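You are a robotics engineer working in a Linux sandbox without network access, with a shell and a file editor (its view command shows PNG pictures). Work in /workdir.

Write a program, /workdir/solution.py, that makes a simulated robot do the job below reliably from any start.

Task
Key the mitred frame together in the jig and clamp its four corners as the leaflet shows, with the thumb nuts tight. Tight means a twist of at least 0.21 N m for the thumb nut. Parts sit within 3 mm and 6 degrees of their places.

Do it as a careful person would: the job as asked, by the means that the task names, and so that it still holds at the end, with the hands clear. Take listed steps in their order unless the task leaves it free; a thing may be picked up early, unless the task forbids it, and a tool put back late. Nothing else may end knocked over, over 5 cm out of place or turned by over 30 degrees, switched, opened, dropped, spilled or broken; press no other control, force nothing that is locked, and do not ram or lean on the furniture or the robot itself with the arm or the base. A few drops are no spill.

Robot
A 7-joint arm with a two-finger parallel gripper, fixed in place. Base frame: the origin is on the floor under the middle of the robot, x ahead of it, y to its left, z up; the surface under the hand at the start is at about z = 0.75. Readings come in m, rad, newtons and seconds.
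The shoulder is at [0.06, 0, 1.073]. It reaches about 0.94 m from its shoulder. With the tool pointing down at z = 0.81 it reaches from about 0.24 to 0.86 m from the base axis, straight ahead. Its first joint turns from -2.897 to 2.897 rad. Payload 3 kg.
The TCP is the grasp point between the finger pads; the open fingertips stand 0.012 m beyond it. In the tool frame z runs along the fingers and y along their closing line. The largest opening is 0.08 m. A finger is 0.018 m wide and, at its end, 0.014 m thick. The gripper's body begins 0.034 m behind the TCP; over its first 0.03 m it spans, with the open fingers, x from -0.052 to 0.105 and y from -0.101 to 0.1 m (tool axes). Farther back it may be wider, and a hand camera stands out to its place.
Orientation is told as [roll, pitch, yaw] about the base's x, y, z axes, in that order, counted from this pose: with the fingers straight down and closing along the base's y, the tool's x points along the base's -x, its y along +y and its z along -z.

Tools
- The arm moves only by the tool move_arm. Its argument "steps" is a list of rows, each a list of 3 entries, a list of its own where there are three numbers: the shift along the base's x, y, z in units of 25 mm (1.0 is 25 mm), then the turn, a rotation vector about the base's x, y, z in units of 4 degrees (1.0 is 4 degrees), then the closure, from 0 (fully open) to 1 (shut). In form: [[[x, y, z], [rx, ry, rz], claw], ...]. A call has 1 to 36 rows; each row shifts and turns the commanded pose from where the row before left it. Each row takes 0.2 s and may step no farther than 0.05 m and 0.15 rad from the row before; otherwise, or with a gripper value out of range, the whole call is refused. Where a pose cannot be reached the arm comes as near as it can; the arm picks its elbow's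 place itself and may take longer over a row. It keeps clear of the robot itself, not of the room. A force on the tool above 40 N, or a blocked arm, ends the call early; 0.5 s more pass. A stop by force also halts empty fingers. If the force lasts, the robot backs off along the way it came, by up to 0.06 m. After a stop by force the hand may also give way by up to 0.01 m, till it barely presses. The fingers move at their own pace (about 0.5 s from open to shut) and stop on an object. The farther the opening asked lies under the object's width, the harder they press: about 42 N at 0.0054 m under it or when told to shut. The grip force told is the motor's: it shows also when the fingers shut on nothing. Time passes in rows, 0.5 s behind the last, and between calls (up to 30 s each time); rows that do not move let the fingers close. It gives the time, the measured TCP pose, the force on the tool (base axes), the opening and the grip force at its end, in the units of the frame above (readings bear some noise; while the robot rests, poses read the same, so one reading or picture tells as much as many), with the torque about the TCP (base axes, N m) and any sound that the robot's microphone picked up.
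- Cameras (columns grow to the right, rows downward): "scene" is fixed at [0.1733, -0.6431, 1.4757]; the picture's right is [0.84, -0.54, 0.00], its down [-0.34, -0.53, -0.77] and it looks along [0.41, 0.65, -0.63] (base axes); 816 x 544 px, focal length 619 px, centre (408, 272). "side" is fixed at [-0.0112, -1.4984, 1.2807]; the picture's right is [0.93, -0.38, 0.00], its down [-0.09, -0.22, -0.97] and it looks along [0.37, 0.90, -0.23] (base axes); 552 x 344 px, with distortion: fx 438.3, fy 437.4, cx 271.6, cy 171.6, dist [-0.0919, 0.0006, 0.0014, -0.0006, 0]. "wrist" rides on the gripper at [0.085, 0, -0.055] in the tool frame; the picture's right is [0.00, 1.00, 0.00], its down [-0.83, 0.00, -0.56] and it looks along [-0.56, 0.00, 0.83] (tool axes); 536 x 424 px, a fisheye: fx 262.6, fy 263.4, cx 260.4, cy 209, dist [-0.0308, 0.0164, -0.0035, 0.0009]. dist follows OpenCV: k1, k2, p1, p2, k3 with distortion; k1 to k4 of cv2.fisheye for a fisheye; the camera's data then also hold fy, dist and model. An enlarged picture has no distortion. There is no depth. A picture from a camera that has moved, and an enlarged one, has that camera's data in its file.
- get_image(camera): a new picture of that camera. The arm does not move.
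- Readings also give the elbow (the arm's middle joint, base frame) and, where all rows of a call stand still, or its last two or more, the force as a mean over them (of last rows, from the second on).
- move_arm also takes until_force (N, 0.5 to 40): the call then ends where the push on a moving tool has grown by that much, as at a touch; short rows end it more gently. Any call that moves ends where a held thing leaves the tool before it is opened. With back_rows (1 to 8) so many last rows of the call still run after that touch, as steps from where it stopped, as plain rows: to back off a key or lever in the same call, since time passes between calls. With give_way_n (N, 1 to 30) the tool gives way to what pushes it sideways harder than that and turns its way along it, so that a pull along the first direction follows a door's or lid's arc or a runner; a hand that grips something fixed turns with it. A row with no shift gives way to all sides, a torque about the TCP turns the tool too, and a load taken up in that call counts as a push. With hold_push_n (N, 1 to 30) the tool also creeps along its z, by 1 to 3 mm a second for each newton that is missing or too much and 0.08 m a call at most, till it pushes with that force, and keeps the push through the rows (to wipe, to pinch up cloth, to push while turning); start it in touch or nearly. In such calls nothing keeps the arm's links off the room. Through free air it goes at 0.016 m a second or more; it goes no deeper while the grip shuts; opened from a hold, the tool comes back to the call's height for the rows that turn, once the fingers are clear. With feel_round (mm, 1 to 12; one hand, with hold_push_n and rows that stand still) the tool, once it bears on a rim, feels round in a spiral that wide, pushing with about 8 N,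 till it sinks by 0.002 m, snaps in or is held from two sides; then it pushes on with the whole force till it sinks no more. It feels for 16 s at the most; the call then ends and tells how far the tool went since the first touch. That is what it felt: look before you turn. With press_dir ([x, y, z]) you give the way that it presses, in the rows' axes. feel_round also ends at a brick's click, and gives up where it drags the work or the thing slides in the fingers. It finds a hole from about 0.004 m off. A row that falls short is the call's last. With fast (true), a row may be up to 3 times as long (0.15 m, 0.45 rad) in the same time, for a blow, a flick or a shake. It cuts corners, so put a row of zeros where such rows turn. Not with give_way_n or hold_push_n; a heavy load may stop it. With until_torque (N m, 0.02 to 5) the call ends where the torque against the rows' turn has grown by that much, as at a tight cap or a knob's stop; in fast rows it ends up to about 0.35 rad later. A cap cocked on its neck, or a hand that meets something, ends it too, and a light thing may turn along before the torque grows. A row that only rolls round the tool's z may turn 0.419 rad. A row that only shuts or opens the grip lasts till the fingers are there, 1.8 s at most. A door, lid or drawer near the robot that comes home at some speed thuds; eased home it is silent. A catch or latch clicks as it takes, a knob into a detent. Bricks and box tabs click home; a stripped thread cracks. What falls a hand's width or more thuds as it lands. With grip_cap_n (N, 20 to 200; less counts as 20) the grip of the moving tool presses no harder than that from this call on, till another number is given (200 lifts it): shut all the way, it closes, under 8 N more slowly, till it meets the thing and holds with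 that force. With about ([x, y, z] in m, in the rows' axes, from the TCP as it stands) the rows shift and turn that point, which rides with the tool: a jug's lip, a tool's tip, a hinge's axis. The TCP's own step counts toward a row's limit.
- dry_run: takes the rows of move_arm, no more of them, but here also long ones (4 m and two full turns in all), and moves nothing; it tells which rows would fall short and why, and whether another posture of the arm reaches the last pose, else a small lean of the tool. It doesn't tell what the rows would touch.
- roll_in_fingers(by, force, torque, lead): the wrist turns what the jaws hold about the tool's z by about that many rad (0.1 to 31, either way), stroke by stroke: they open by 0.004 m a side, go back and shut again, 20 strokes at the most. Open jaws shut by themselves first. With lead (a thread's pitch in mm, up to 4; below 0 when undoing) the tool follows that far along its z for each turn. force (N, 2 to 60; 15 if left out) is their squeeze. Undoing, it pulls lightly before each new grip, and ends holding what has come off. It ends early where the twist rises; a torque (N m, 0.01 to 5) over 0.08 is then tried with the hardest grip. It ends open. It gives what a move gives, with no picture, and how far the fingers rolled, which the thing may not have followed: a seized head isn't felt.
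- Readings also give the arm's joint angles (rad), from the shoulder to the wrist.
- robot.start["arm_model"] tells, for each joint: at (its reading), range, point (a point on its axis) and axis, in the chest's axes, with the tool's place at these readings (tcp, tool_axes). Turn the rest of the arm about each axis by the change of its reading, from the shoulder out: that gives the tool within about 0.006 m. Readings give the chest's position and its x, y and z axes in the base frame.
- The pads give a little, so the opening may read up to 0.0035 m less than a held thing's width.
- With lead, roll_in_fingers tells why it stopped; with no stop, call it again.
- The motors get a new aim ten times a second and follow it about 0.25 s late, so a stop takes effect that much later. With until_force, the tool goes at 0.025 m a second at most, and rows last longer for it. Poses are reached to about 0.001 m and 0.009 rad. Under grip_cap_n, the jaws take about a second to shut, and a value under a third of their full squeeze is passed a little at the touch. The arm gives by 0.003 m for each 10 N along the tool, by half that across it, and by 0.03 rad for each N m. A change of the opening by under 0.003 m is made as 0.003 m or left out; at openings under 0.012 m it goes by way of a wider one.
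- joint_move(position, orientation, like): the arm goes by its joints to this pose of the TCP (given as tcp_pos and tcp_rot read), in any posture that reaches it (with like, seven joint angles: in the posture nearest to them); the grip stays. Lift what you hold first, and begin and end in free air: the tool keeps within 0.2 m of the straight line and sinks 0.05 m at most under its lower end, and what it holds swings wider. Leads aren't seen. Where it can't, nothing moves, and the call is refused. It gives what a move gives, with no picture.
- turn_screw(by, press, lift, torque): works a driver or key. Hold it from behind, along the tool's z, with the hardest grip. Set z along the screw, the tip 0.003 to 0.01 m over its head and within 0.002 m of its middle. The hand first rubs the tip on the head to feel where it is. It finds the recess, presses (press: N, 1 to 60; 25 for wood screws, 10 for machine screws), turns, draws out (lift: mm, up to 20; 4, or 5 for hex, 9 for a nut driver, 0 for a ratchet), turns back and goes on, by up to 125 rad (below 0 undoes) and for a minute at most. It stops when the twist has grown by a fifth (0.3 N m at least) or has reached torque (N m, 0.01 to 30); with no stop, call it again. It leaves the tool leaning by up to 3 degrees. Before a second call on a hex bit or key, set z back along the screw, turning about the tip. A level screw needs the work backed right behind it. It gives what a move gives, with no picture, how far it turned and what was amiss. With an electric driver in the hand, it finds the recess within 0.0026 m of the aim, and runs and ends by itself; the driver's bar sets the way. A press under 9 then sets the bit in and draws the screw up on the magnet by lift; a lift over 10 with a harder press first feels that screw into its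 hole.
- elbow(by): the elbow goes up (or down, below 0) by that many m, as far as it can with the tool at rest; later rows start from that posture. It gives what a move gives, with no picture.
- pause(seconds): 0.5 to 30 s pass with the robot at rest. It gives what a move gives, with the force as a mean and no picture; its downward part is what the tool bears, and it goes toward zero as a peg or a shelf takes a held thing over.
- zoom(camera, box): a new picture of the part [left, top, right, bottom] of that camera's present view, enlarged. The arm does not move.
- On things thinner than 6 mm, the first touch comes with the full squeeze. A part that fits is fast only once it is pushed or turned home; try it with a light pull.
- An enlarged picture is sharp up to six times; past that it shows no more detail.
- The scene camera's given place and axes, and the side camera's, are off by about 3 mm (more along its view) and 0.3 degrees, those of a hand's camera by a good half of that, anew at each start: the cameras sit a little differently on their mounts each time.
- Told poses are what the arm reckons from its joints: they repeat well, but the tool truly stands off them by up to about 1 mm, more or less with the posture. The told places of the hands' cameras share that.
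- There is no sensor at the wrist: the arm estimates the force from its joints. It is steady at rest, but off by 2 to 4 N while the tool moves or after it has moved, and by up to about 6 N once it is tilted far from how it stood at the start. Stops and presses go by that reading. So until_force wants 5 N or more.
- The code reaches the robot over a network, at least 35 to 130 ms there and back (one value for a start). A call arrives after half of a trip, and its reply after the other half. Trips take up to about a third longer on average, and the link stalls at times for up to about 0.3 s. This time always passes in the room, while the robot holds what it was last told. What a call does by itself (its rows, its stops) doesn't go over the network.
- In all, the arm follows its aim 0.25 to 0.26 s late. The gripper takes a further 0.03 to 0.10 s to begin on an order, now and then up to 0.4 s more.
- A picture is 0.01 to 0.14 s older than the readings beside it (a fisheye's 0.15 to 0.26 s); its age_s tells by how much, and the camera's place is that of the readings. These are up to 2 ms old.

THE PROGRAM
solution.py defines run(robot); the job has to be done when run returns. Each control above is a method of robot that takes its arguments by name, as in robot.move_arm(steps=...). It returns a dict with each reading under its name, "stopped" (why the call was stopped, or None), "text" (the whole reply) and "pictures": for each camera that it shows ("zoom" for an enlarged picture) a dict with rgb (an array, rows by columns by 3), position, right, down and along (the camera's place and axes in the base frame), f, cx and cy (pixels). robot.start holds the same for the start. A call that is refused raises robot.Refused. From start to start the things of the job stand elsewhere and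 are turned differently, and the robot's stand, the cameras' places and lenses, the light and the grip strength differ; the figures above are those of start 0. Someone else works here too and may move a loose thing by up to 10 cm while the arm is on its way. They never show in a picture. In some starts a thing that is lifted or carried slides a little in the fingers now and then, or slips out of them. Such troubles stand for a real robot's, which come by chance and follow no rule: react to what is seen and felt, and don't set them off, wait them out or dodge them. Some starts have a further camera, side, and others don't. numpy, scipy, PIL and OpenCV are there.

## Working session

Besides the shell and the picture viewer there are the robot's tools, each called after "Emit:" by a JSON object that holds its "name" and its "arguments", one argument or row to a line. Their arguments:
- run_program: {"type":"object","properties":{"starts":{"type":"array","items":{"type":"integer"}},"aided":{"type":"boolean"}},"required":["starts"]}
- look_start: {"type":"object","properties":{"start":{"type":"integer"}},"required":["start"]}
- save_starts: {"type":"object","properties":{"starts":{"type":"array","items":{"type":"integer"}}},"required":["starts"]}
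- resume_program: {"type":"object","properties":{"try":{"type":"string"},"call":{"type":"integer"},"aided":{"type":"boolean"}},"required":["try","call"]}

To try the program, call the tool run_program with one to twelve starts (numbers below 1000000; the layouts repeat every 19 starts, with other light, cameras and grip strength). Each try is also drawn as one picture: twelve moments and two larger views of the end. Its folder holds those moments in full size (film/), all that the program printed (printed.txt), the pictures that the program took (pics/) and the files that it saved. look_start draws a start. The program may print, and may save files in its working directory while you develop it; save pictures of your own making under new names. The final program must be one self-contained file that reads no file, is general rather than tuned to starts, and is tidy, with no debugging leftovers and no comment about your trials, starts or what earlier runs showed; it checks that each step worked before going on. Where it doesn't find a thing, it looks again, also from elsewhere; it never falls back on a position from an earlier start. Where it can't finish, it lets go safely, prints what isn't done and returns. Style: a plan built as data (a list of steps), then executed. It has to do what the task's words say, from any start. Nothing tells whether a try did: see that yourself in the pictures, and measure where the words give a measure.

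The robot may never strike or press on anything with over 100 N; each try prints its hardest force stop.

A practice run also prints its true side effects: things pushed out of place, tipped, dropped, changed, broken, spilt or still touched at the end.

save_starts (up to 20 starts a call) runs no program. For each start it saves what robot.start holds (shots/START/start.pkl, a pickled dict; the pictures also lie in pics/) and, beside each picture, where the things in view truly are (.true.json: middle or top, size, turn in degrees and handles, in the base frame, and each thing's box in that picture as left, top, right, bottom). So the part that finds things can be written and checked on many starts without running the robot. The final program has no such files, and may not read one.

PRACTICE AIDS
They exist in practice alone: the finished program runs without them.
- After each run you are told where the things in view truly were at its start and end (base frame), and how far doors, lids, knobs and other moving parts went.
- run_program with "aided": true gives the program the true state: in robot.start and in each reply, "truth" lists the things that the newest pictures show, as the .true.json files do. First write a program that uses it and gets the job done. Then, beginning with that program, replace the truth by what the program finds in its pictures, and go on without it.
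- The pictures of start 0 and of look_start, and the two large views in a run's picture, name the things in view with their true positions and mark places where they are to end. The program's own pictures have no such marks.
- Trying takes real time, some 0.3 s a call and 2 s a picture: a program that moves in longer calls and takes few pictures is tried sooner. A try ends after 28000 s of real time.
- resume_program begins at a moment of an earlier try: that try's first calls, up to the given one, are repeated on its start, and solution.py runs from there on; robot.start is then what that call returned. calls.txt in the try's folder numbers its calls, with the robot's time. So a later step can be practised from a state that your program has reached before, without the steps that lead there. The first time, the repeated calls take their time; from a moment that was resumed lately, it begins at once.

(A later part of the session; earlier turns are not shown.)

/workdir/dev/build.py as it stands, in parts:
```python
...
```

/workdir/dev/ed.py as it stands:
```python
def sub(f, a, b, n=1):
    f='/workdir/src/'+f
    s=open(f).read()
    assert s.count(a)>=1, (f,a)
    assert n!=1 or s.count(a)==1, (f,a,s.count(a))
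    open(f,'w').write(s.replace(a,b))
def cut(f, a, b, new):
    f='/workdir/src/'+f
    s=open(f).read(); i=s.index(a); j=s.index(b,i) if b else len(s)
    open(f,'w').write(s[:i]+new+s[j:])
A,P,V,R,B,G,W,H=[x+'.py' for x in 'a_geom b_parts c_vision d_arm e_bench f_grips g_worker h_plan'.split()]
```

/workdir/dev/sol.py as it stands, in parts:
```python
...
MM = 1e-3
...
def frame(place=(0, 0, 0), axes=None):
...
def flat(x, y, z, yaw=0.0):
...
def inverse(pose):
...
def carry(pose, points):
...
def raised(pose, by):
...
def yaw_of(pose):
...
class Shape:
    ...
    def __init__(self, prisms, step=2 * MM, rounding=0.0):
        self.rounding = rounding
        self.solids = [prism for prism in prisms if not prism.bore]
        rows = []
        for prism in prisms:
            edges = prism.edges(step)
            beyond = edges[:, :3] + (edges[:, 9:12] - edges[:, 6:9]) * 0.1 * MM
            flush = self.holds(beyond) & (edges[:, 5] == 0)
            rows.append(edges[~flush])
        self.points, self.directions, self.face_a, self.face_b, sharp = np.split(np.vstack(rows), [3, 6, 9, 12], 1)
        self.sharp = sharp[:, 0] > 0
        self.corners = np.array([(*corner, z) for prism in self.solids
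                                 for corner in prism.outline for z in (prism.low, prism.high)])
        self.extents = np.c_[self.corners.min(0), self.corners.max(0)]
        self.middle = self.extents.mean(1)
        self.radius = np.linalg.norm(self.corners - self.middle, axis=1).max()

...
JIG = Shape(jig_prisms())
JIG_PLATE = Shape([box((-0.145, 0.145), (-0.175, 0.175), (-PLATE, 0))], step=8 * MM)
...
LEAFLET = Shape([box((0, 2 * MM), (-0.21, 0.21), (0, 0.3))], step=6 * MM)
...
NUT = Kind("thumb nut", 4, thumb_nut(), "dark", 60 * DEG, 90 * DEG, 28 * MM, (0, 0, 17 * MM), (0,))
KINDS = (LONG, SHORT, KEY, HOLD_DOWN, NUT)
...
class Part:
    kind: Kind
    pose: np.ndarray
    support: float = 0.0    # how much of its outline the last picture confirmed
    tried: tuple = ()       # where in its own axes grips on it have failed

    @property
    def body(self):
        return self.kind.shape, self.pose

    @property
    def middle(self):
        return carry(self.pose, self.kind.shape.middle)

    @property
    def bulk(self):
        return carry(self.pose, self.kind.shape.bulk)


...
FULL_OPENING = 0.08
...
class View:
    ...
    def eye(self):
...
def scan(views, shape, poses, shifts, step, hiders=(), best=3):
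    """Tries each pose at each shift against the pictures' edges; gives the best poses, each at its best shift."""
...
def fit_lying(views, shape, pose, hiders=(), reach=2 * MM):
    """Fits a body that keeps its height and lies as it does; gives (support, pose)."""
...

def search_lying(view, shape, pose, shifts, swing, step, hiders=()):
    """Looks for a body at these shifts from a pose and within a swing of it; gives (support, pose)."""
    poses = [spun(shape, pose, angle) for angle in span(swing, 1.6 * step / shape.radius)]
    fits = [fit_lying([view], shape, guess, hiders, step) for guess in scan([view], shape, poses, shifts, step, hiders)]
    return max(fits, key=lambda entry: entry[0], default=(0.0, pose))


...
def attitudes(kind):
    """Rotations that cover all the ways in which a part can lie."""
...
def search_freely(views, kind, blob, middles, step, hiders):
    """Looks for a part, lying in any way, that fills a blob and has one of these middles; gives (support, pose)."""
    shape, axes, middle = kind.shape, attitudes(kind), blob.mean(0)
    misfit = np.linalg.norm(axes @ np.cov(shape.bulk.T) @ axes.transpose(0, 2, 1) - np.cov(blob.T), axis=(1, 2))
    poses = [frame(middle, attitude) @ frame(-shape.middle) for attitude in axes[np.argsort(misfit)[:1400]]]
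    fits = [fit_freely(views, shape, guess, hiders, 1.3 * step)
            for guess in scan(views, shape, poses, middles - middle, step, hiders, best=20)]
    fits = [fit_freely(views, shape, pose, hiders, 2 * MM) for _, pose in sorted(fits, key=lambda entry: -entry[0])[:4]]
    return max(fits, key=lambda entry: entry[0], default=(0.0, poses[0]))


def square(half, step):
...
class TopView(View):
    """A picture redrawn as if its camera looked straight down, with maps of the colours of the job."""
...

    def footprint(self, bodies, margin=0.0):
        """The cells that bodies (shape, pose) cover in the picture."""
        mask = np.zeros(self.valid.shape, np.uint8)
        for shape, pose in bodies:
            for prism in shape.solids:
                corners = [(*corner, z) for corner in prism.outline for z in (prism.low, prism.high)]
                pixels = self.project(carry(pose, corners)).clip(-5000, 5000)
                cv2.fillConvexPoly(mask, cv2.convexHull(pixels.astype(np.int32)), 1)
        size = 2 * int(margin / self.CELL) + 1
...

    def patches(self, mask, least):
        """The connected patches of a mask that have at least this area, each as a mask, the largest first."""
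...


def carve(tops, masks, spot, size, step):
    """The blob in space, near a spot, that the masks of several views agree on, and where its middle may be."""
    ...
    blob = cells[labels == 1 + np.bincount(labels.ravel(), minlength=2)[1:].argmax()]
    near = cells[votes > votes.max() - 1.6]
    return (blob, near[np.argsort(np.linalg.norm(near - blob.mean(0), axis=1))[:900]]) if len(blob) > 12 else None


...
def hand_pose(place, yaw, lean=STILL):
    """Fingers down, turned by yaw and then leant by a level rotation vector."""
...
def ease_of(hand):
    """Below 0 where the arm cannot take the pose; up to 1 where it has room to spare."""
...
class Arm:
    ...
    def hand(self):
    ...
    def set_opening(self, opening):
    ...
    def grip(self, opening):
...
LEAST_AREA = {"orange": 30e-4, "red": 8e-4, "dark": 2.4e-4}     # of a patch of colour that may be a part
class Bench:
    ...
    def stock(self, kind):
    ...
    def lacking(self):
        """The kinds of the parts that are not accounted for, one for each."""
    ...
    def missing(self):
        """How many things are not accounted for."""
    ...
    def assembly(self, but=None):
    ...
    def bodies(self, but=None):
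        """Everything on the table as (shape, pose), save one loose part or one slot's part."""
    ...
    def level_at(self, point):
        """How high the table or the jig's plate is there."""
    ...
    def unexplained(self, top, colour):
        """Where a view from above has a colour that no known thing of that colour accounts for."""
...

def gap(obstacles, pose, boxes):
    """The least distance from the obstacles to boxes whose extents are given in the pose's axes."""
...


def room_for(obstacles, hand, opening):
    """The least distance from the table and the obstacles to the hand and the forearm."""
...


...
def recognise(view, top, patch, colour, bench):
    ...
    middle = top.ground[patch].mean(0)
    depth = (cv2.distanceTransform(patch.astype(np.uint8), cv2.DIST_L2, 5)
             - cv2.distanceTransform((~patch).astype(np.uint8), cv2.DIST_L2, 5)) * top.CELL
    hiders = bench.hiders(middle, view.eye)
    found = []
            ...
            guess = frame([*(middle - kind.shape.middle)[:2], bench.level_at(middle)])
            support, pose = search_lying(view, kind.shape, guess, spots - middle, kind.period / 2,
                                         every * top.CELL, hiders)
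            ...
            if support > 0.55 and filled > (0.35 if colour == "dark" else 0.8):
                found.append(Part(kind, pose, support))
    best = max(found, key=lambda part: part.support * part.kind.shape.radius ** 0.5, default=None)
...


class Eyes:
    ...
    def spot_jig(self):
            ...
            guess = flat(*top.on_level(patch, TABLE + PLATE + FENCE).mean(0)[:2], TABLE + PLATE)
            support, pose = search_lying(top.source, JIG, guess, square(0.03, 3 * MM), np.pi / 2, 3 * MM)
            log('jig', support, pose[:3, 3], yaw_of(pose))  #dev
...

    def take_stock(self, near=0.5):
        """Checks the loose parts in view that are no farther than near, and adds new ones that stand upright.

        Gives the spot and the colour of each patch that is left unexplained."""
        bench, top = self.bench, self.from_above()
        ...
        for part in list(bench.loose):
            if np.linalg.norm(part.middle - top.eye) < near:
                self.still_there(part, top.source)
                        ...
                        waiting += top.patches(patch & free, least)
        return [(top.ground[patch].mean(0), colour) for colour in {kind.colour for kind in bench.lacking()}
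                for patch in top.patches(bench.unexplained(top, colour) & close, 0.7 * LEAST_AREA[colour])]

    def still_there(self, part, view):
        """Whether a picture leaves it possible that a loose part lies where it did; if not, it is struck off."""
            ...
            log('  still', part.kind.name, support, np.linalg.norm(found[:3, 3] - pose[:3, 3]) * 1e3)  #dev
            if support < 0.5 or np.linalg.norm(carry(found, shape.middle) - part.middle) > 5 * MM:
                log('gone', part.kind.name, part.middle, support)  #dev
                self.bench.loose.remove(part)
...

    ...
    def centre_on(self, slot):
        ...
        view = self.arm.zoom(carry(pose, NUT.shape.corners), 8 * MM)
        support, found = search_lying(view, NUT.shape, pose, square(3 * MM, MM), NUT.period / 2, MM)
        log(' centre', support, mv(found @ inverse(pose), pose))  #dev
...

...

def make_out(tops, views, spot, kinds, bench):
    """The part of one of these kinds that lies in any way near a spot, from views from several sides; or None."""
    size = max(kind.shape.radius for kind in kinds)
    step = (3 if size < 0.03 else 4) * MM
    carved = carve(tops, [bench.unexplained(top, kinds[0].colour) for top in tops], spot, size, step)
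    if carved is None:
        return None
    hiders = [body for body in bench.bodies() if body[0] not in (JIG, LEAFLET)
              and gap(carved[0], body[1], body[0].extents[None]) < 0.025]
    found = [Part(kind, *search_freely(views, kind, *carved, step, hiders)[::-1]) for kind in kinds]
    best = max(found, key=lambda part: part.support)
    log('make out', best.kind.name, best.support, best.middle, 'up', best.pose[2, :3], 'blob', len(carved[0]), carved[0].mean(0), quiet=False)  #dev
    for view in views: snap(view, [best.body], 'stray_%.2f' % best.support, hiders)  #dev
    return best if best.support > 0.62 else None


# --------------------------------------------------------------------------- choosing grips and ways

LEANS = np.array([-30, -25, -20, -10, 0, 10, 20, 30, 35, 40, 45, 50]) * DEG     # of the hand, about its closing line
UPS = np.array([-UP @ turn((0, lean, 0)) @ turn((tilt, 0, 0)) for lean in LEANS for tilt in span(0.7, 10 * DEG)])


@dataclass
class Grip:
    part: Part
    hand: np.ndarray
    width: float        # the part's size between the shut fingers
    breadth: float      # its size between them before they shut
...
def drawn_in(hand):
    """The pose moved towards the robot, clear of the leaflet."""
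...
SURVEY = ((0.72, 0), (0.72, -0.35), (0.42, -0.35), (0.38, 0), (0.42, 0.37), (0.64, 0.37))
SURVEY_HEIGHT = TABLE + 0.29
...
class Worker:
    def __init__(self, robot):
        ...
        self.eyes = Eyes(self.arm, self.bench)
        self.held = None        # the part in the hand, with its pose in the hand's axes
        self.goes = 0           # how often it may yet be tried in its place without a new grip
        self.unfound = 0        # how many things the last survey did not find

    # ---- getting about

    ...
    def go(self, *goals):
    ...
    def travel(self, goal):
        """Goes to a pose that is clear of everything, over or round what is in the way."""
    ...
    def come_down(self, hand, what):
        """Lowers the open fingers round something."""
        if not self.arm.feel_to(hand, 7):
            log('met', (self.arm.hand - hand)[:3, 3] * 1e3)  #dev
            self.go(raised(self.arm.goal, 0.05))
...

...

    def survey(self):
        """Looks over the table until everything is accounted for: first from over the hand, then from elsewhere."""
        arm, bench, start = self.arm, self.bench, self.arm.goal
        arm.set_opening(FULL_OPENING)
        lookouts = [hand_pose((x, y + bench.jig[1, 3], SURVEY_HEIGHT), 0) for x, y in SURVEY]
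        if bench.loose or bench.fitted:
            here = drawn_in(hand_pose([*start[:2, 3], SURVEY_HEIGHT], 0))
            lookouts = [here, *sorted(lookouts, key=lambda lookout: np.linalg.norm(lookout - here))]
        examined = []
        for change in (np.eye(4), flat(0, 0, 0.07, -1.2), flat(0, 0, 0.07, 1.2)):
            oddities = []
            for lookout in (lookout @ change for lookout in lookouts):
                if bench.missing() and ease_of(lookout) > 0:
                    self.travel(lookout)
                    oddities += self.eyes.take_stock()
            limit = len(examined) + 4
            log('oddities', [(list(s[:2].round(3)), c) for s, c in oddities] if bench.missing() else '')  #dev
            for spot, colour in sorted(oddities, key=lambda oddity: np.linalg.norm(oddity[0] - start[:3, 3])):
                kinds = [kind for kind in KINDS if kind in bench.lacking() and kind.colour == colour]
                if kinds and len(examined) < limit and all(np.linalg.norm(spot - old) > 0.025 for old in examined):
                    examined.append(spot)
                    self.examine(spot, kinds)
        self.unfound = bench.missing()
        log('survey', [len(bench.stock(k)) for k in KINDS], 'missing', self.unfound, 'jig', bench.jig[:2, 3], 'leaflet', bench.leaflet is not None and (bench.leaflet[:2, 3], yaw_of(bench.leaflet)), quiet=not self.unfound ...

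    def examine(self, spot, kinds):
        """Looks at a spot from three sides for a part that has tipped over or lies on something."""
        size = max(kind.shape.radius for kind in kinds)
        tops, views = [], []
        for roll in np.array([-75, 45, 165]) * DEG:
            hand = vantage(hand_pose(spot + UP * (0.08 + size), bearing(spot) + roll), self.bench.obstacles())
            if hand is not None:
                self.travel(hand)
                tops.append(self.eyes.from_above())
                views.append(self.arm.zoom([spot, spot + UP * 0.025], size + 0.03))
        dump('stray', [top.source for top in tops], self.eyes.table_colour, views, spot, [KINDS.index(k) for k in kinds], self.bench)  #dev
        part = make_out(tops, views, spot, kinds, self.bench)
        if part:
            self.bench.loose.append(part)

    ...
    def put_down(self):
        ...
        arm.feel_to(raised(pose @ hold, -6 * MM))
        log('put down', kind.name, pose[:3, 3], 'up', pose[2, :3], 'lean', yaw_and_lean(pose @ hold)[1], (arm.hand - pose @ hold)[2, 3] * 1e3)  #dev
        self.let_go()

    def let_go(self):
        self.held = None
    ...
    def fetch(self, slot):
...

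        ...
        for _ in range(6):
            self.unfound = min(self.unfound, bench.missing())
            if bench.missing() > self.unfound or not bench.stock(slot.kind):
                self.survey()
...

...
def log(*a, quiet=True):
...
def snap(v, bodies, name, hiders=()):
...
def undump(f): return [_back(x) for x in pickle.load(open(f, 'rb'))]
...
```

View /workdir/viz/t1.png

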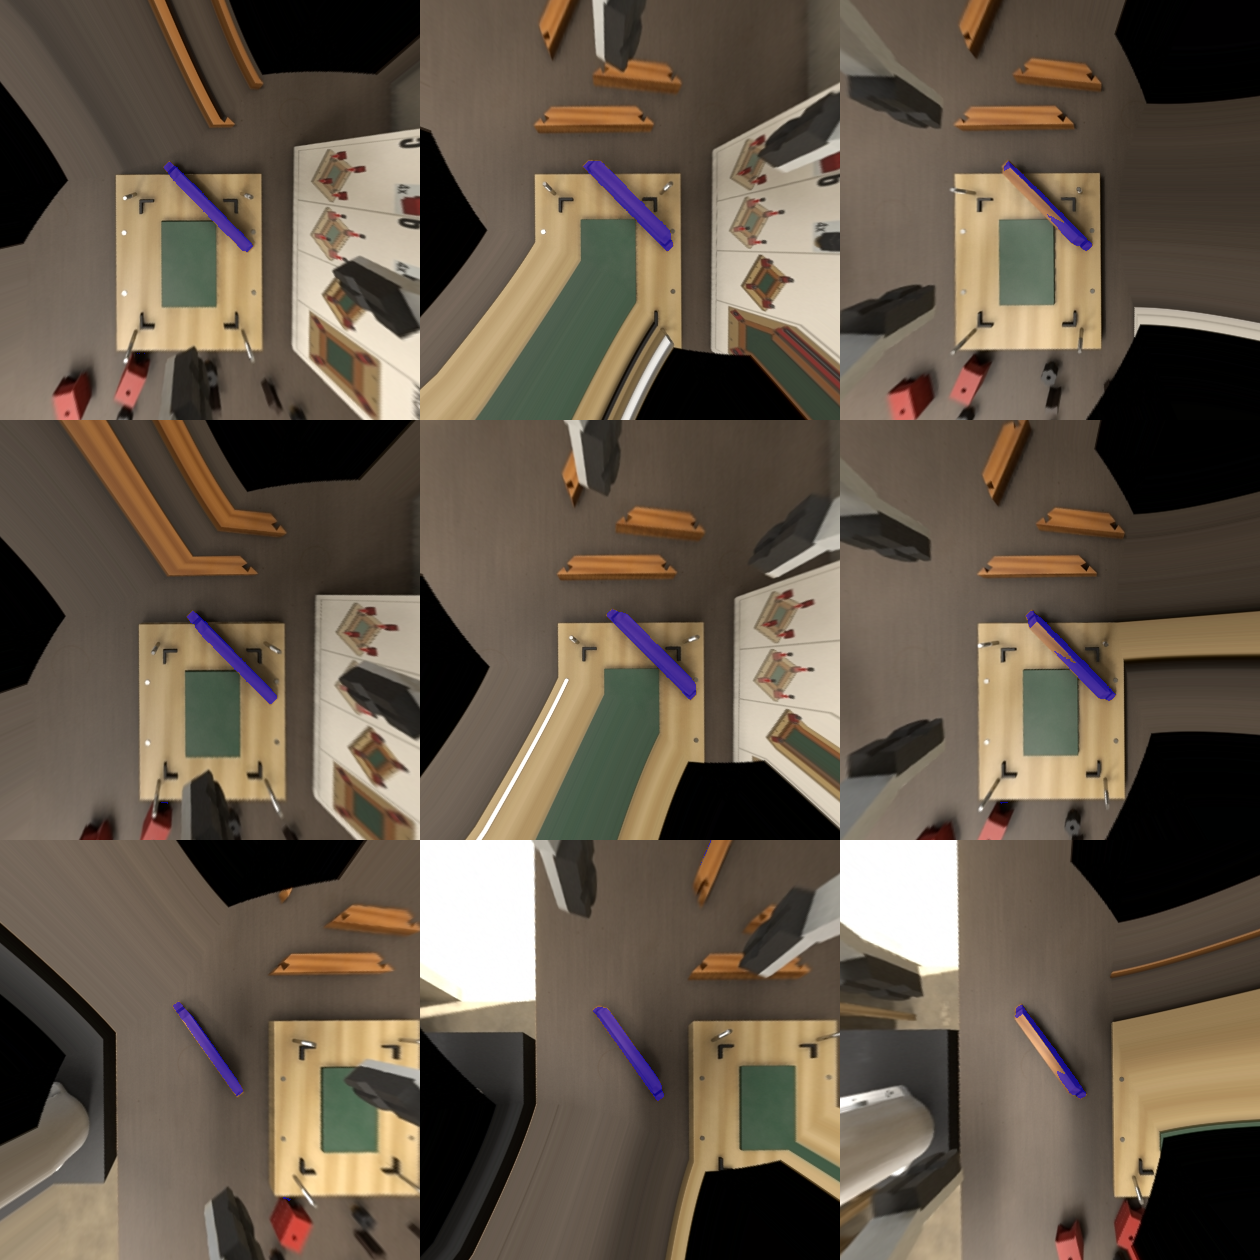

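```bash
cd /workdir; cp -r src /tmp/src_bak3; cat > /tmp/e1.py <<'E'
from ed import *
# vision
sub(V,'''def search_lying(view, shape, pose, shifts, swing, step, hiders=()):''','''def search_lying(views, shape, pose, shifts, swing, step, hiders=()):''')
sub(V,'''[fit_lying([view], shape, guess, hiders, step) for guess in scan([view], shape, poses, shifts, step, hiders)]''','''[fit_lying(views, shape, guess, hiders, step) for guess in scan(views, shape, poses, shifts, step, hiders)]''')
sub(V,'attitudes(kind), blob.mean(0)','attitudes(kind), middles[0]')
cut(V,'''    near = cells[votes > votes.max() - 1.6]''',None,'''    if len(blob) < 12:
        return None
    axes = np.linalg.eigh(np.cov(blob.T))[1]
    middle = axes @ ((blob @ axes).min(0) + (blob @ axes).max(0)) / 2
    near = cells[votes > votes.max() - 1.6]
    return blob, near[np.argsort(np.linalg.norm(near - middle, axis=1))[:900]]
''')
sub(V,'''    def footprint(self, bodies, margin=0.0):
        """The cells that bodies (shape, pose) cover in the picture."""''','''    def footprint(self, bodies, margin=0.0, flanks=True):
        """The cells that bodies (shape, pose) cover in the picture, or else only their tops."""''')
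sub(V,'for corner in prism.outline for z in (prism.low, prism.high)]\n                pixels','for corner in prism.outline for z in [prism.high] + flanks * [prism.low]]\n                pixels')
sub(V,'''    def patches(self, mask, least):''','''    def depth(self, mask):
        """How deep in a mask each cell lies; outside it, below 0."""
        inside, outside = (cv2.distanceTransform(side.astype(np.uint8), cv2.DIST_L2, 5) for side in (mask, ~mask))
        return (inside - outside) * self.CELL

    def patches(self, mask, least):''')
# parts
sub(P,'''    tried: tuple = ()       # where in its own axes grips on it have failed
''','''    tried: tuple = ()       # where in its own axes grips on it have failed
    doubtful: bool = False  # it looks upright from one side, but it may have tumbled
''')
# bench
cut(B,'''    depth = (cv2.distanceTransform''','''    hiders = bench.hiders(middle''','''    depth = top.depth(patch)
''')
sub(B,'search_lying(view, kind.shape','search_lying([view], kind.shape')
sub(B,'search_lying(top.source, JIG','search_lying([top.source], JIG')
sub(B,'search_lying(view, shape','search_lying([view], shape')
sub(B,'search_lying(view, NUT','search_lying([view], NUT')
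sub(B,'found.append(Part(kind, pose, support))','found.append(Part(kind, pose, support, doubtful=True))')
sub(B,'''        Gives the spot and the colour of each patch that is left unexplained."""''','''        Gives the spot, the colour and the depth of each patch that is left unexplained."""''')
sub(B,'''            if np.linalg.norm(part.middle - top.eye) < near:''','''            if np.linalg.norm(part.middle - top.eye) < min(near, 0.42):''')
cut(B,'''        return [(top.ground[patch].mean(0), colour)''','''    def still_there''','''        for body in [(JIG_PLATE, bench.jig), *bench.assembly()]:
            close &= top.footprint([body], flanks=False) | ~top.footprint([body], 2 * MM)
        return [(top.ground[patch].mean(0), colour, top.depth(patch).max())
                for colour in {kind.colour for kind in bench.lacking()}
                for patch in top.patches(bench.unexplained(top, colour) & close, 0.7 * LEAST_AREA[colour])]

''')
sub(B,'''            if support < 0.5 or np.linalg.norm(carry(found, shape.middle) - part.middle) > 5 * MM:
                log('gone', part.kind.name, part.middle, support)  #dev''','''            moved, distance = np.linalg.norm([carry(found, shape.middle), view.eye] - part.middle, axis=1)
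            if support < 0.5 or moved > 4 * MM + distance / 100:
                log('gone', part.kind.name, part.middle, support, moved * 1e3, distance)  #dev''')
cut(B,'def make_out(',None,'''def make_out(tops, views, spot, kinds, bench):
    """The part of one of these kinds that lies in any way near a spot, from views from several sides; or None."""
    size = max(kind.shape.radius for kind in kinds)
    step = (3 if size < 0.03 else 4) * MM
    hiders = [(shape, pose) for shape, pose in bench.bodies() if shape not in (JIG, LEAFLET)
              and gap(spot[None], pose, shape.extents[None], size + 0.04) < size + 0.03]

    def standing(kind, middle, reach):
        pose = frame([*(middle - kind.shape.middle)[:2], bench.level_at(middle)])
        support, pose = search_lying(views, kind.shape, pose, square(reach, step / 2), kind.period / 2, step / 2, hiders)
        log('  standing', kind.name, support, carry(pose, kind.shape.middle))  #dev
        return Part(kind, pose, support)

    found = [standing(kind, spot, 5 * step) for kind in kinds]
    carved = carve(tops, [bench.unexplained(top, kinds[0].colour) for top in tops], spot, size, step)
    if carved and max(part.support for part in found) < (0.88 if size < 0.05 else 0.78):
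        for kind in kinds:
            support, pose = search_freely(views, kind, *carved, step, hiders)
            log('  free', kind.name, support, carry(pose, kind.shape.middle), pose[2, :3])  #dev
            found.append(Part(kind, pose, support - 0.04))
            if abs(pose[2, 2]) > 0.99:
                found.append(standing(kind, found[-1].middle, step))
    best = max(found, key=lambda part: part.support)
    log('make out', best.kind.name, best.support, best.middle, 'up', best.pose[2, :3], quiet=False)  #dev
    for view in views: snap(view, [best.body], 'stray_%.2f' % best.support, hiders)  #dev
    return best if best.support > 0.58 else None
''')
cut(B,'def gap(','def room_for','''def gap(obstacles, pose, boxes, most=0.03):
    """The least distance from the obstacles to boxes whose extents are given in the pose's axes."""
    local = carry(inverse(pose), obstacles)
    local = local[((local > boxes[..., 0].min(0) - most) & (local < boxes[..., 1].max(0) + most)).all(1), None]
    outside = np.maximum(boxes[..., 0] - local, local - boxes[..., 1]).clip(0)
    return float(np.sqrt((outside ** 2).sum(2).min(initial=most ** 2)))


''')
# worker
cut(W,'    def survey(self):','    def examine(','''    def survey(self):
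        """Looks over the table until everything is accounted for: first from over the hand, then from elsewhere."""
        arm, bench, start = self.arm, self.bench, self.arm.goal
        arm.set_opening(FULL_OPENING)
        lookouts = [hand_pose((x, y + bench.jig[1, 3], SURVEY_HEIGHT), 0) for x, y in SURVEY]
        if self.begun:
            here = drawn_in(hand_pose([*start[:2, 3], SURVEY_HEIGHT], 0))
            lookouts = [here, *sorted(lookouts, key=lambda lookout: np.linalg.norm(lookout - here))]
        examined = []
        for change in (np.eye(4), flat(0, 0, 0.07, -1.2), flat(0, 0, 0.07, 1.2)):
            oddities = []
            for lookout in (lookout @ change for lookout in lookouts):
                if bench.missing() and ease_of(lookout) > 0:
                    self.travel(lookout)
                    oddities += self.eyes.take_stock()
                    self.clear_doubts()
            oddities.sort(key=lambda oddity: np.linalg.norm(oddity[0] - start[:3, 3]) - 40 * min(oddity[2], 12 * MM))
            if bench.missing(): log('oddities', [(*s[:2].round(3), c, round(d * 1e3)) for s, c, d in oddities])  #dev
            limit = len(examined) + 4
            for spot, colour, _ in oddities:
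                kinds = [kind for kind in KINDS if kind in bench.lacking() and kind.colour == colour]
                if kinds and len(examined) < limit and all(np.linalg.norm(spot - old) > 0.025 for old in examined):
                    examined.append(spot)
                    self.examine(spot, kinds)
        self.unfound = bench.missing()
        log('survey', [len(bench.stock(k)) for k in KINDS], 'missing', self.unfound, 'jig', bench.jig[:2, 3], 'leaflet', bench.leaflet is not None and (bench.leaflet[:2, 3], yaw_of(bench.leaflet)), quiet=not self.unfound)  #dev

    def clear_doubts(self):
        """Examines the parts that have turned up since the work began, for they may have tumbled."""
        bench = self.bench
        for part in [part for part in bench.loose if part.doubtful]:
            part.doubtful = False
            if self.begun:
                bench.loose.remove(part)
                self.examine(part.middle, [kind for kind in KINDS if kind.colour == part.kind.colour
                                           and kind in [part.kind, *bench.lacking()]])

''')
sub(W,'''        self.unfound = 0        # how many things the last survey did not find
''','''        self.unfound = 0        # how many things the last survey did not find
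        self.begun = False      # whether the hand has been at any part
''')
sub(W,'''        """Lowers the open fingers round something."""
''','''        """Lowers the open fingers round something."""
        self.begun = True
''')
sub(W,'''        size = max(kind.shape.radius for kind in kinds)
        tops, views = [], []
''','''        size = max(kind.shape.radius for kind in kinds)
        tops, views = [], []
        self.arm.set_opening(FULL_OPENING)
''')
sub(W,'''(arm.hand - pose @ hold)[2, 3] * 1e3)  #dev
        self.let_go()
''','''(arm.hand - pose @ hold)[2, 3] * 1e3)  #dev
        self.let_go()
        self.examine(carry(pose, kind.shape.middle), [kind])
''')
sub(W,'''        self.held = None
        self.arm.grip(self.arm.opening + 8 * MM)
        self.go(raised(self.arm.goal, 0.06))
''','''        """Opens the fingers a little, draws them out along their length and lifts the hand."""
        self.held = None
        self.arm.grip(self.arm.opening + 8 * MM)
        clear = self.arm.goal @ frame((0, 0, -0.035))
        self.go(clear, raised(clear, 0.025))
''')
sub(W,'''            self.unfound = min(self.unfound, bench.missing())
''','''            self.clear_doubts()
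            self.unfound = min(self.unfound, bench.missing())
''')
E
dev/py /tmp/e1.py; python3 dev/build.py dev; cat > /tmp/t2.py <<'E'
from off import *
for f in ['runs/019_start3/dumps/00%d_stray.pkl'%n for n in (1,2,3,5)]+['runs/019_start7/dumps/006_stray.pkl']:
    src,tc,views,spot,ks,bench=undump(f)
    tops=[TopView(v,tc) for v in src]
    t=time.time(); good=make_out(tops,views,spot,[KINDS[k] for k in ks],bench); print(time.time()-t)
E
dev/py /tmp/t2.py; cat /tmp/log.txt
```

```text
   0.0 make out long moulding 0.817 [0.7045,0.1594,0.7851] up [-0.0043,1.,-0.0004]
36.76928424835205
   0.0 make out long moulding 0.778 [0.7042,0.16,0.7851] up [0.0026,1.,0.0046]
38.21708822250366
   0.0 make out long moulding 0.772 [0.7042,0.1601,0.7848] up [-0.0042,1.,-0.0023]
36.565322160720825
   0.0 make out long moulding 0.735 [0.389,0.1652,0.7684] up [0.0185,0.9998,-0.0087]
31.2298641204834
   0.0 make out butterfly key 0.725 [0.7638,0.3282,0.7582] up [0.0313,0.9993,-0.0221]
23.094534397125244
   0.0   standing long moulding 0.170 [0.7266,0.1464,0.777]
   0.0   free long moulding 0.857 [0.7045,0.1594,0.7851] [-0.0043,1.,-0.0004]
   0.0 make out long moulding 0.817 [0.7045,0.1594,0.7851] up [-0.0043,1.,-0.0004]
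   0.0   standing long moulding 0.127 [0.6936,0.178,0.777]
   0.0   free long moulding 0.818 [0.7042,0.16,0.7851] [0.0026,1.,0.0046]
   0.0 make out long moulding 0.778 [0.7042,0.16,0.7851] up [0.0026,1.,0.0046]
   0.0   standing long moulding 0.114 [0.6831,0.191,0.777]
   0.0   free long moulding 0.812 [0.7042,0.1601,0.7848] [-0.0042,1.,-0.0023]
   0.0 make out long moulding 0.772 [0.7042,0.1601,0.7848] up [-0.0042,1.,-0.0023]
   0.0   standing long moulding 0.108 [0.3792,0.1815,0.759]
   0.0   free long moulding 0.775 [0.389,0.1652,0.7684] [0.0185,0.9998,-0.0087]
   0.0 make out long moulding 0.735 [0.389,0.1652,0.7684] up [0.0185,0.9998,-0.0087]
   0.0   standing butterfly key 0.216 [0.7671,0.3311,0.7643]
   0.0   free butterfly key 0.765 [0.7638,0.3282,0.7582] [0.0313,0.9993,-0.0221]
   0.0 make out butterfly key 0.725 [0.7638,0.3282,0.7582] up [0.0313,0.9993,-0.0221]
```

```bash
cd /workdir; python3 dev/build.py drops
```

```text
(no output)
```

Emit:
{"name": "run_program", "arguments": {
  "starts": [3,7]
}}

```text
start 3: the program ran to its end; ended at 1050 s after 439 calls; force stops 0; side effects: none; picture: runs/020_start3/film.png
truly, at the start (base frame, m): long mitred moulding middle [0.625, 0.273, 0.759], turned -175.0 degrees; short mitred moulding middle [0.727, 0.431, 0.759], turned -6.0 degrees; long mitred moulding middle [0.638, 0.341, 0.759], turned 0.0 degrees; short mitred moulding middle [0.569, 0.563, 0.759], turned 66.0 degrees; butterfly key middle [0.714, -0.229, 0.764], turned 1.0 degrees; corner hold-down middle [0.553, -0.18, 0.765], turned 65.0 degrees; butterfly key middle [0.829, -0.221, 0.764], turned 136.0 degrees; corner hold-down middle [0.557, -0.392, 0.765], turned 44.0 degrees; butterfly key middle [0.75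, -0.381, 0.764], turned 11.0 degrees; corner hold-down middle [0.43, -0.218, 0.765], turned 103.0 degrees; butterfly key middle [0.702, -0.306, 0.764], turned -124.0 degrees; corner hold-down middle [0.846, -0.411, 0.765], turned -72.0 degrees; thumb nut middle [0.532, -0.272, 0.759], turned 58.0 degrees; thumb nut middle [0.656, -0.365, 0.759], turned -91.0 degrees; thumb nut middle [0.705, -0.18, 0.759], turned 10.0 degrees; thumb nut middle [0.888, -0.277, 0.759], turned 115.0 degrees
truly, at the end (base frame, m): long mitred moulding middle [0.737, 0.05, 0.777], turned 90.0 degrees; short mitred moulding middle [0.727, 0.431, 0.759], turned -6.0 degrees; long mitred moulding middle [0.593, 0.049, 0.777], turned -90.0 degrees; short mitred moulding middle [0.631, 0.385, 0.771], turned 52.0 degrees; butterfly key middle [0.714, -0.229, 0.764], turned 1.0 degrees; corner hold-down middle [0.553, -0.18, 0.765], turned 65.0 degrees; butterfly key middle [0.829, -0.221, 0.764], turned 136.0 degrees; corner hold-down middle [0.557, -0.392, 0.765], turned 44.0 degrees; butterfly key middle [0.75, -0.381, 0.764], turned 11.0 degrees; corner hold-down middle [0.43, -0.218, 0.765], turned 103.0 degrees; butterfly key middle [0.702, -0.306, 0.764], turned -124.0 degrees; corner hold-down middle [0.846, -0.411, 0.765], turned -72.0 degrees; thumb nut middle [0.532, -0.272, 0.759], turned 58.0 degrees; thumb nut middle [0.656, -0.365, 0.759], turned -91.0 degrees; thumb nut middle [0.705, -0.18, 0.759], turned 10.0 degrees; thumb nut middle [0.888, -0.277, 0.759], turned 115.0 degrees
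 202]
out of reach, approached as far as the arm can: row 2 (row 2: joint 1 at its end (1 is at the shoulder); short by 0.031 m and 0.0 rad)
joints allow a turn about the tool's z of: [0.873, -4.712]
chest position: [0.0002, 0.0, 1.0732]
chest axes: [[1.0, 0.0, 0.0], [0.0, 1.0, 0.0], [0.0, 0.0, 1.0]]
fit the left short moulding: the arm fell short of its goal
 929.0 short [0.6324,0.3877,1.0394] [0.7221,0.433,0.9312] ((-0.7298053475796094), array([ 0., -0.,  0.])) 0.013 of reach, approached as far as the arm can: row 2 (row 2: joint 1 at its end (1 is at the shoulder); short by 0.009 m and 0.035 rad)
joints allow a turn about the tool's z of: [0.873, -4.712]
chest position: [0.0001, 0.0, 1.0732]
chest axes: [[1.0, 0.0, 0.0001], [0.0, 1.0, 0.0], [-0.0001, 0.0, 1.0]]
fit the left short moulding: the arm fell short of its goal
 942.2 make out short moulding 0.488 [0.7227,0.4332,0.757] up [-0.0124,0.0204,0.9997]
 974.9 short [0.6315,0.3896,1.0404] [0.64,0.4183,1.04] ((0.0), array([ 0., -0.,  0.])) 0.068 of reach, approached as far as the arm can: row 2 (row 2: joint 1 at its end (1 is at the shoulder); short by 0.03 m and 0.0 rad)
joints allow a turn about the tool's z of: [0.873, -4.712]
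chest position: [0.0002, 0.0001, 1.0732]
chest axes: [[1.0, 0.0, 0.0], [0.0, 1.0, -0.0001], [0.0, 0.0001, 1.0]]
fit the left short moulding: the arm fell short of its goal
 980.0 short [0.6326,0.3891,1.0398] [0.7208,0.4331,0.9312] ((-0.7287882148868958), array([ 0., -0.,  0.])) 0.014 9]
out of reach, approached as far as the arm can: row 2 (row 2: joint 1 at its end (1 is at the shoulder); short by 0.009 m and 0.035 rad)
joints allow a turn about the tool's z of: [0.873, -4.712]
chest position: [0.0002, 0.0, 1.0732]
chest axes: [[1.0, 0.0, 0.0], [0.0, 1.0, 0.0], [0.0, 0.0, 1.0]]
fit the left short moulding: the arm fell short of its goal
 993.4 make out short moulding 0.591 [0.7227,0.4334,0.7568] up [-0.0123,0.0013,0.9999]
1037.7 make out short moulding 0.340 [0.6258,0.3884,0.759] up [0.,0.,1.]
1042.8 short [0.6342,0.3959,0.966] [0.64,0.4183,1.04] ((0.0), array([ 0., -0.,  0.])) 0.068 
out of reach, approached as far as the arm can: row 11 (row 11: joint 1 at its end (1 is at the shoulder); short by 0.004 m and 0.105 rad)
joints allow a turn about the tool's z of: [3.142, -2.443]
chest position: [0.0002, 0.0, 1.0732]
chest axes: [[1.0, 0.0, 0.0], [0.0, 1.0, 0.0], [0.0, 0.0, 1.0]]
fit the left short moulding: the arm fell short of its goal
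Not done: fit the left short moulding

start 7: the program ran to its end; ended at 4797 s after 2017 calls; force stops 0; side effects: none; picture: runs/020_start7/film.png
truly, at the start (base frame, m): long mitred moulding middle [0.727, 0.28, 0.759], turned 177.0 degrees; short mitred moulding middle [0.723, 0.418, 0.759], turned -2.0 degrees; long mitred moulding middle [0.741, 0.352, 0.759], turned -3.0 degrees; short mitred moulding middle [0.715, 0.565, 0.759], turned -98.0 degrees; butterfly key middle [0.617, -0.383, 0.764], turned 121.0 degrees; corner hold-down middle [0.382, -0.213, 0.765], turned -152.0 degrees; butterfly key middle [0.689, -0.288, 0.764], turned 170.0 degrees; corner hold-down middle [0.456, -0.317, 0.765], turned 147.0 degrees; butterfly key middle [0.715, -0.241, 0.764], turned 83.0 degrees; corner hold-down middle [0.631, -0.215, 0.765], turned -154.0 degrees; butterfly key middle [0.757, -0.349, 0.764], turned -164.0 degrees; corner hold-down middle [0.788, -0.243, 0.765], turned -15.0 degrees; thumb nut middle [0.497, -0.112, 0.759], turned 67.0 degrees; thumb nut middle [0.875, -0.174, 0.759], turned -25.0 degrees; thumb nut middle [0.84, -0.363, 0.759], turned -18.0 degrees; thumb nut middle [0.529, -0.178, 0.759], turned 100.0 degrees
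truly, at the end (base frame, m): long mitred moulding middle [0.787, 0.05, 0.777], turned 90.0 degrees; short mitred moulding middle [0.715, 0.152, 0.777], turned 180.0 degrees; long mitred moulding middle [0.643, 0.051, 0.777], turned 90.0 degrees; short mitred moulding middle [0.716, -0.052, 0.777], turned 0.0 degrees; butterfly key middle [0.787, -0.052, 0.782], turned -135.0 degrees; corner hold-down middle [0.616, 0.179, 0.783], turned -45.0 degrees; butterfly key middle [0.643, 0.152, 0.782], turned 45.0 degrees; corner hold-down middle [0.617, -0.079, 0.783], turned 45.0 degrees; butterfly key middle [0.787, 0.152, 0.782], turned 136.0 degrees; corner hold-down middle [0.814, 0.179, 0.783], turned -135.0 degrees; butterfly key middle [0.644, -0.051, 0.782], turned 135.0 degrees; corner hold-down middle [0.814, -0.079, 0.783], turned 135.0 degrees; thumb nut middle [0.821, -0.086, 0.807], turned -177.0 degrees; thumb nut middle [0.609, 0.186, 0.807], turned 156.0 degrees; thumb nut middle [0.84, -0.363, 0.759], turned -18.0 degrees; thumb nut middle [0.821, 0.186, 0.807], turned -162.0 degrees
643038039246), array([-0.13085548, -0.4162484 ,  0.        ])) 0.027 59]
out of reach, approached as far as the arm can: row 2 (row 2: joint 1, 2 at its end (1 is at the shoulder); short by 0.008 m and 0.035 rad)
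joints allow a turn about the tool's z of: [2.793, -2.793]
chest position: [0.0, 0.0, 1.073]
chest axes: [[1.0, 0.0, 0.0], [0.0, 1.0, 0.0], [0.0, 0.0, 1.0]]
screw on the near right thumb nut: the arm fell short of its goal
4785.1 short [0.8182,-0.3257,0.8322] [0.8328,-0.36,0.8286] ((-0.30458643038039246), array([-0.13085548, -0.4162484 ,  0.        ])) 0.027 59]
out of reach, approached as far as the arm can: row 2 (row 2: joint 1, 2 at its end (1 is at the shoulder); short by 0.007 m and 0.035 rad)
joints allow a turn about the tool's z of: [2.793, -2.793]
chest position: [0.0, 0.0, 1.073]
chest axes: [[1.0, 0.0, 0.0], [0.0, 1.0, 0.0], [0.0, 0.0, 1.0]]
screw on the near right thumb nut: the arm fell short of its goal
4787.3 short [0.8182,-0.3258,0.8322] [0.8328,-0.36,0.8286] ((-0.30458643038039246), array([-0.13085548, -0.4162484 ,  0.        ])) 0.027 59]
out of reach, approached as far as the arm can: row 2 (row 2: joint 1, 2 at its end (1 is at the shoulder); short by 0.008 m and 0.035 rad)
joints allow a turn about the tool's z of: [2.793, -2.793]
chest position: [0.0, 0.0, 1.073]
chest axes: [[1.0, 0.0, 0.0], [0.0, 1.0, 0.0], [0.0, 0.0, 1.0]]
screw on the near right thumb nut: the arm fell short of its goal
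4789.2 short [0.8182,-0.3258,0.8322] [0.8328,-0.36,0.8286] ((-0.30458643038039246), array([-0.13085548, -0.4162484 ,  0.        ])) 0.027 59]
out of reach, approached as far as the arm can: row 2 (row 2: joint 1, 2 at its end (1 is at the shoulder); short by 0.007 m and 0.035 rad)
joints allow a turn about the tool's z of: [2.793, -2.793]
chest position: [0.0, 0.0, 1.073]
chest axes: [[1.0, 0.0, 0.0], [0.0, 1.0, 0.0], [0.0, 0.0, 1.0]]
screw on the near right thumb nut: the arm fell short of its goal
4791.4 short [0.8182,-0.3258,0.8322] [0.8328,-0.36,0.8286] ((-0.30458643038039246), array([-0.13085548, -0.4162484 ,  0.        ])) 0.027 59]
out of reach, approached as far as the arm can: row 2 (row 2: joint 1, 2 at its end (1 is at the shoulder); short by 0.007 m and 0.035 rad)
joints allow a turn about the tool's z of: [2.793, -2.793]
chest position: [0.0, 0.0, 1.073]
chest axes: [[1.0, 0.0, 0.0], [0.0, 1.0, 0.0], [0.0, 0.0, 1.0]]
screw on the near right thumb nut: the arm fell short of its goal
Not done: screw on the near right thumb nut
```

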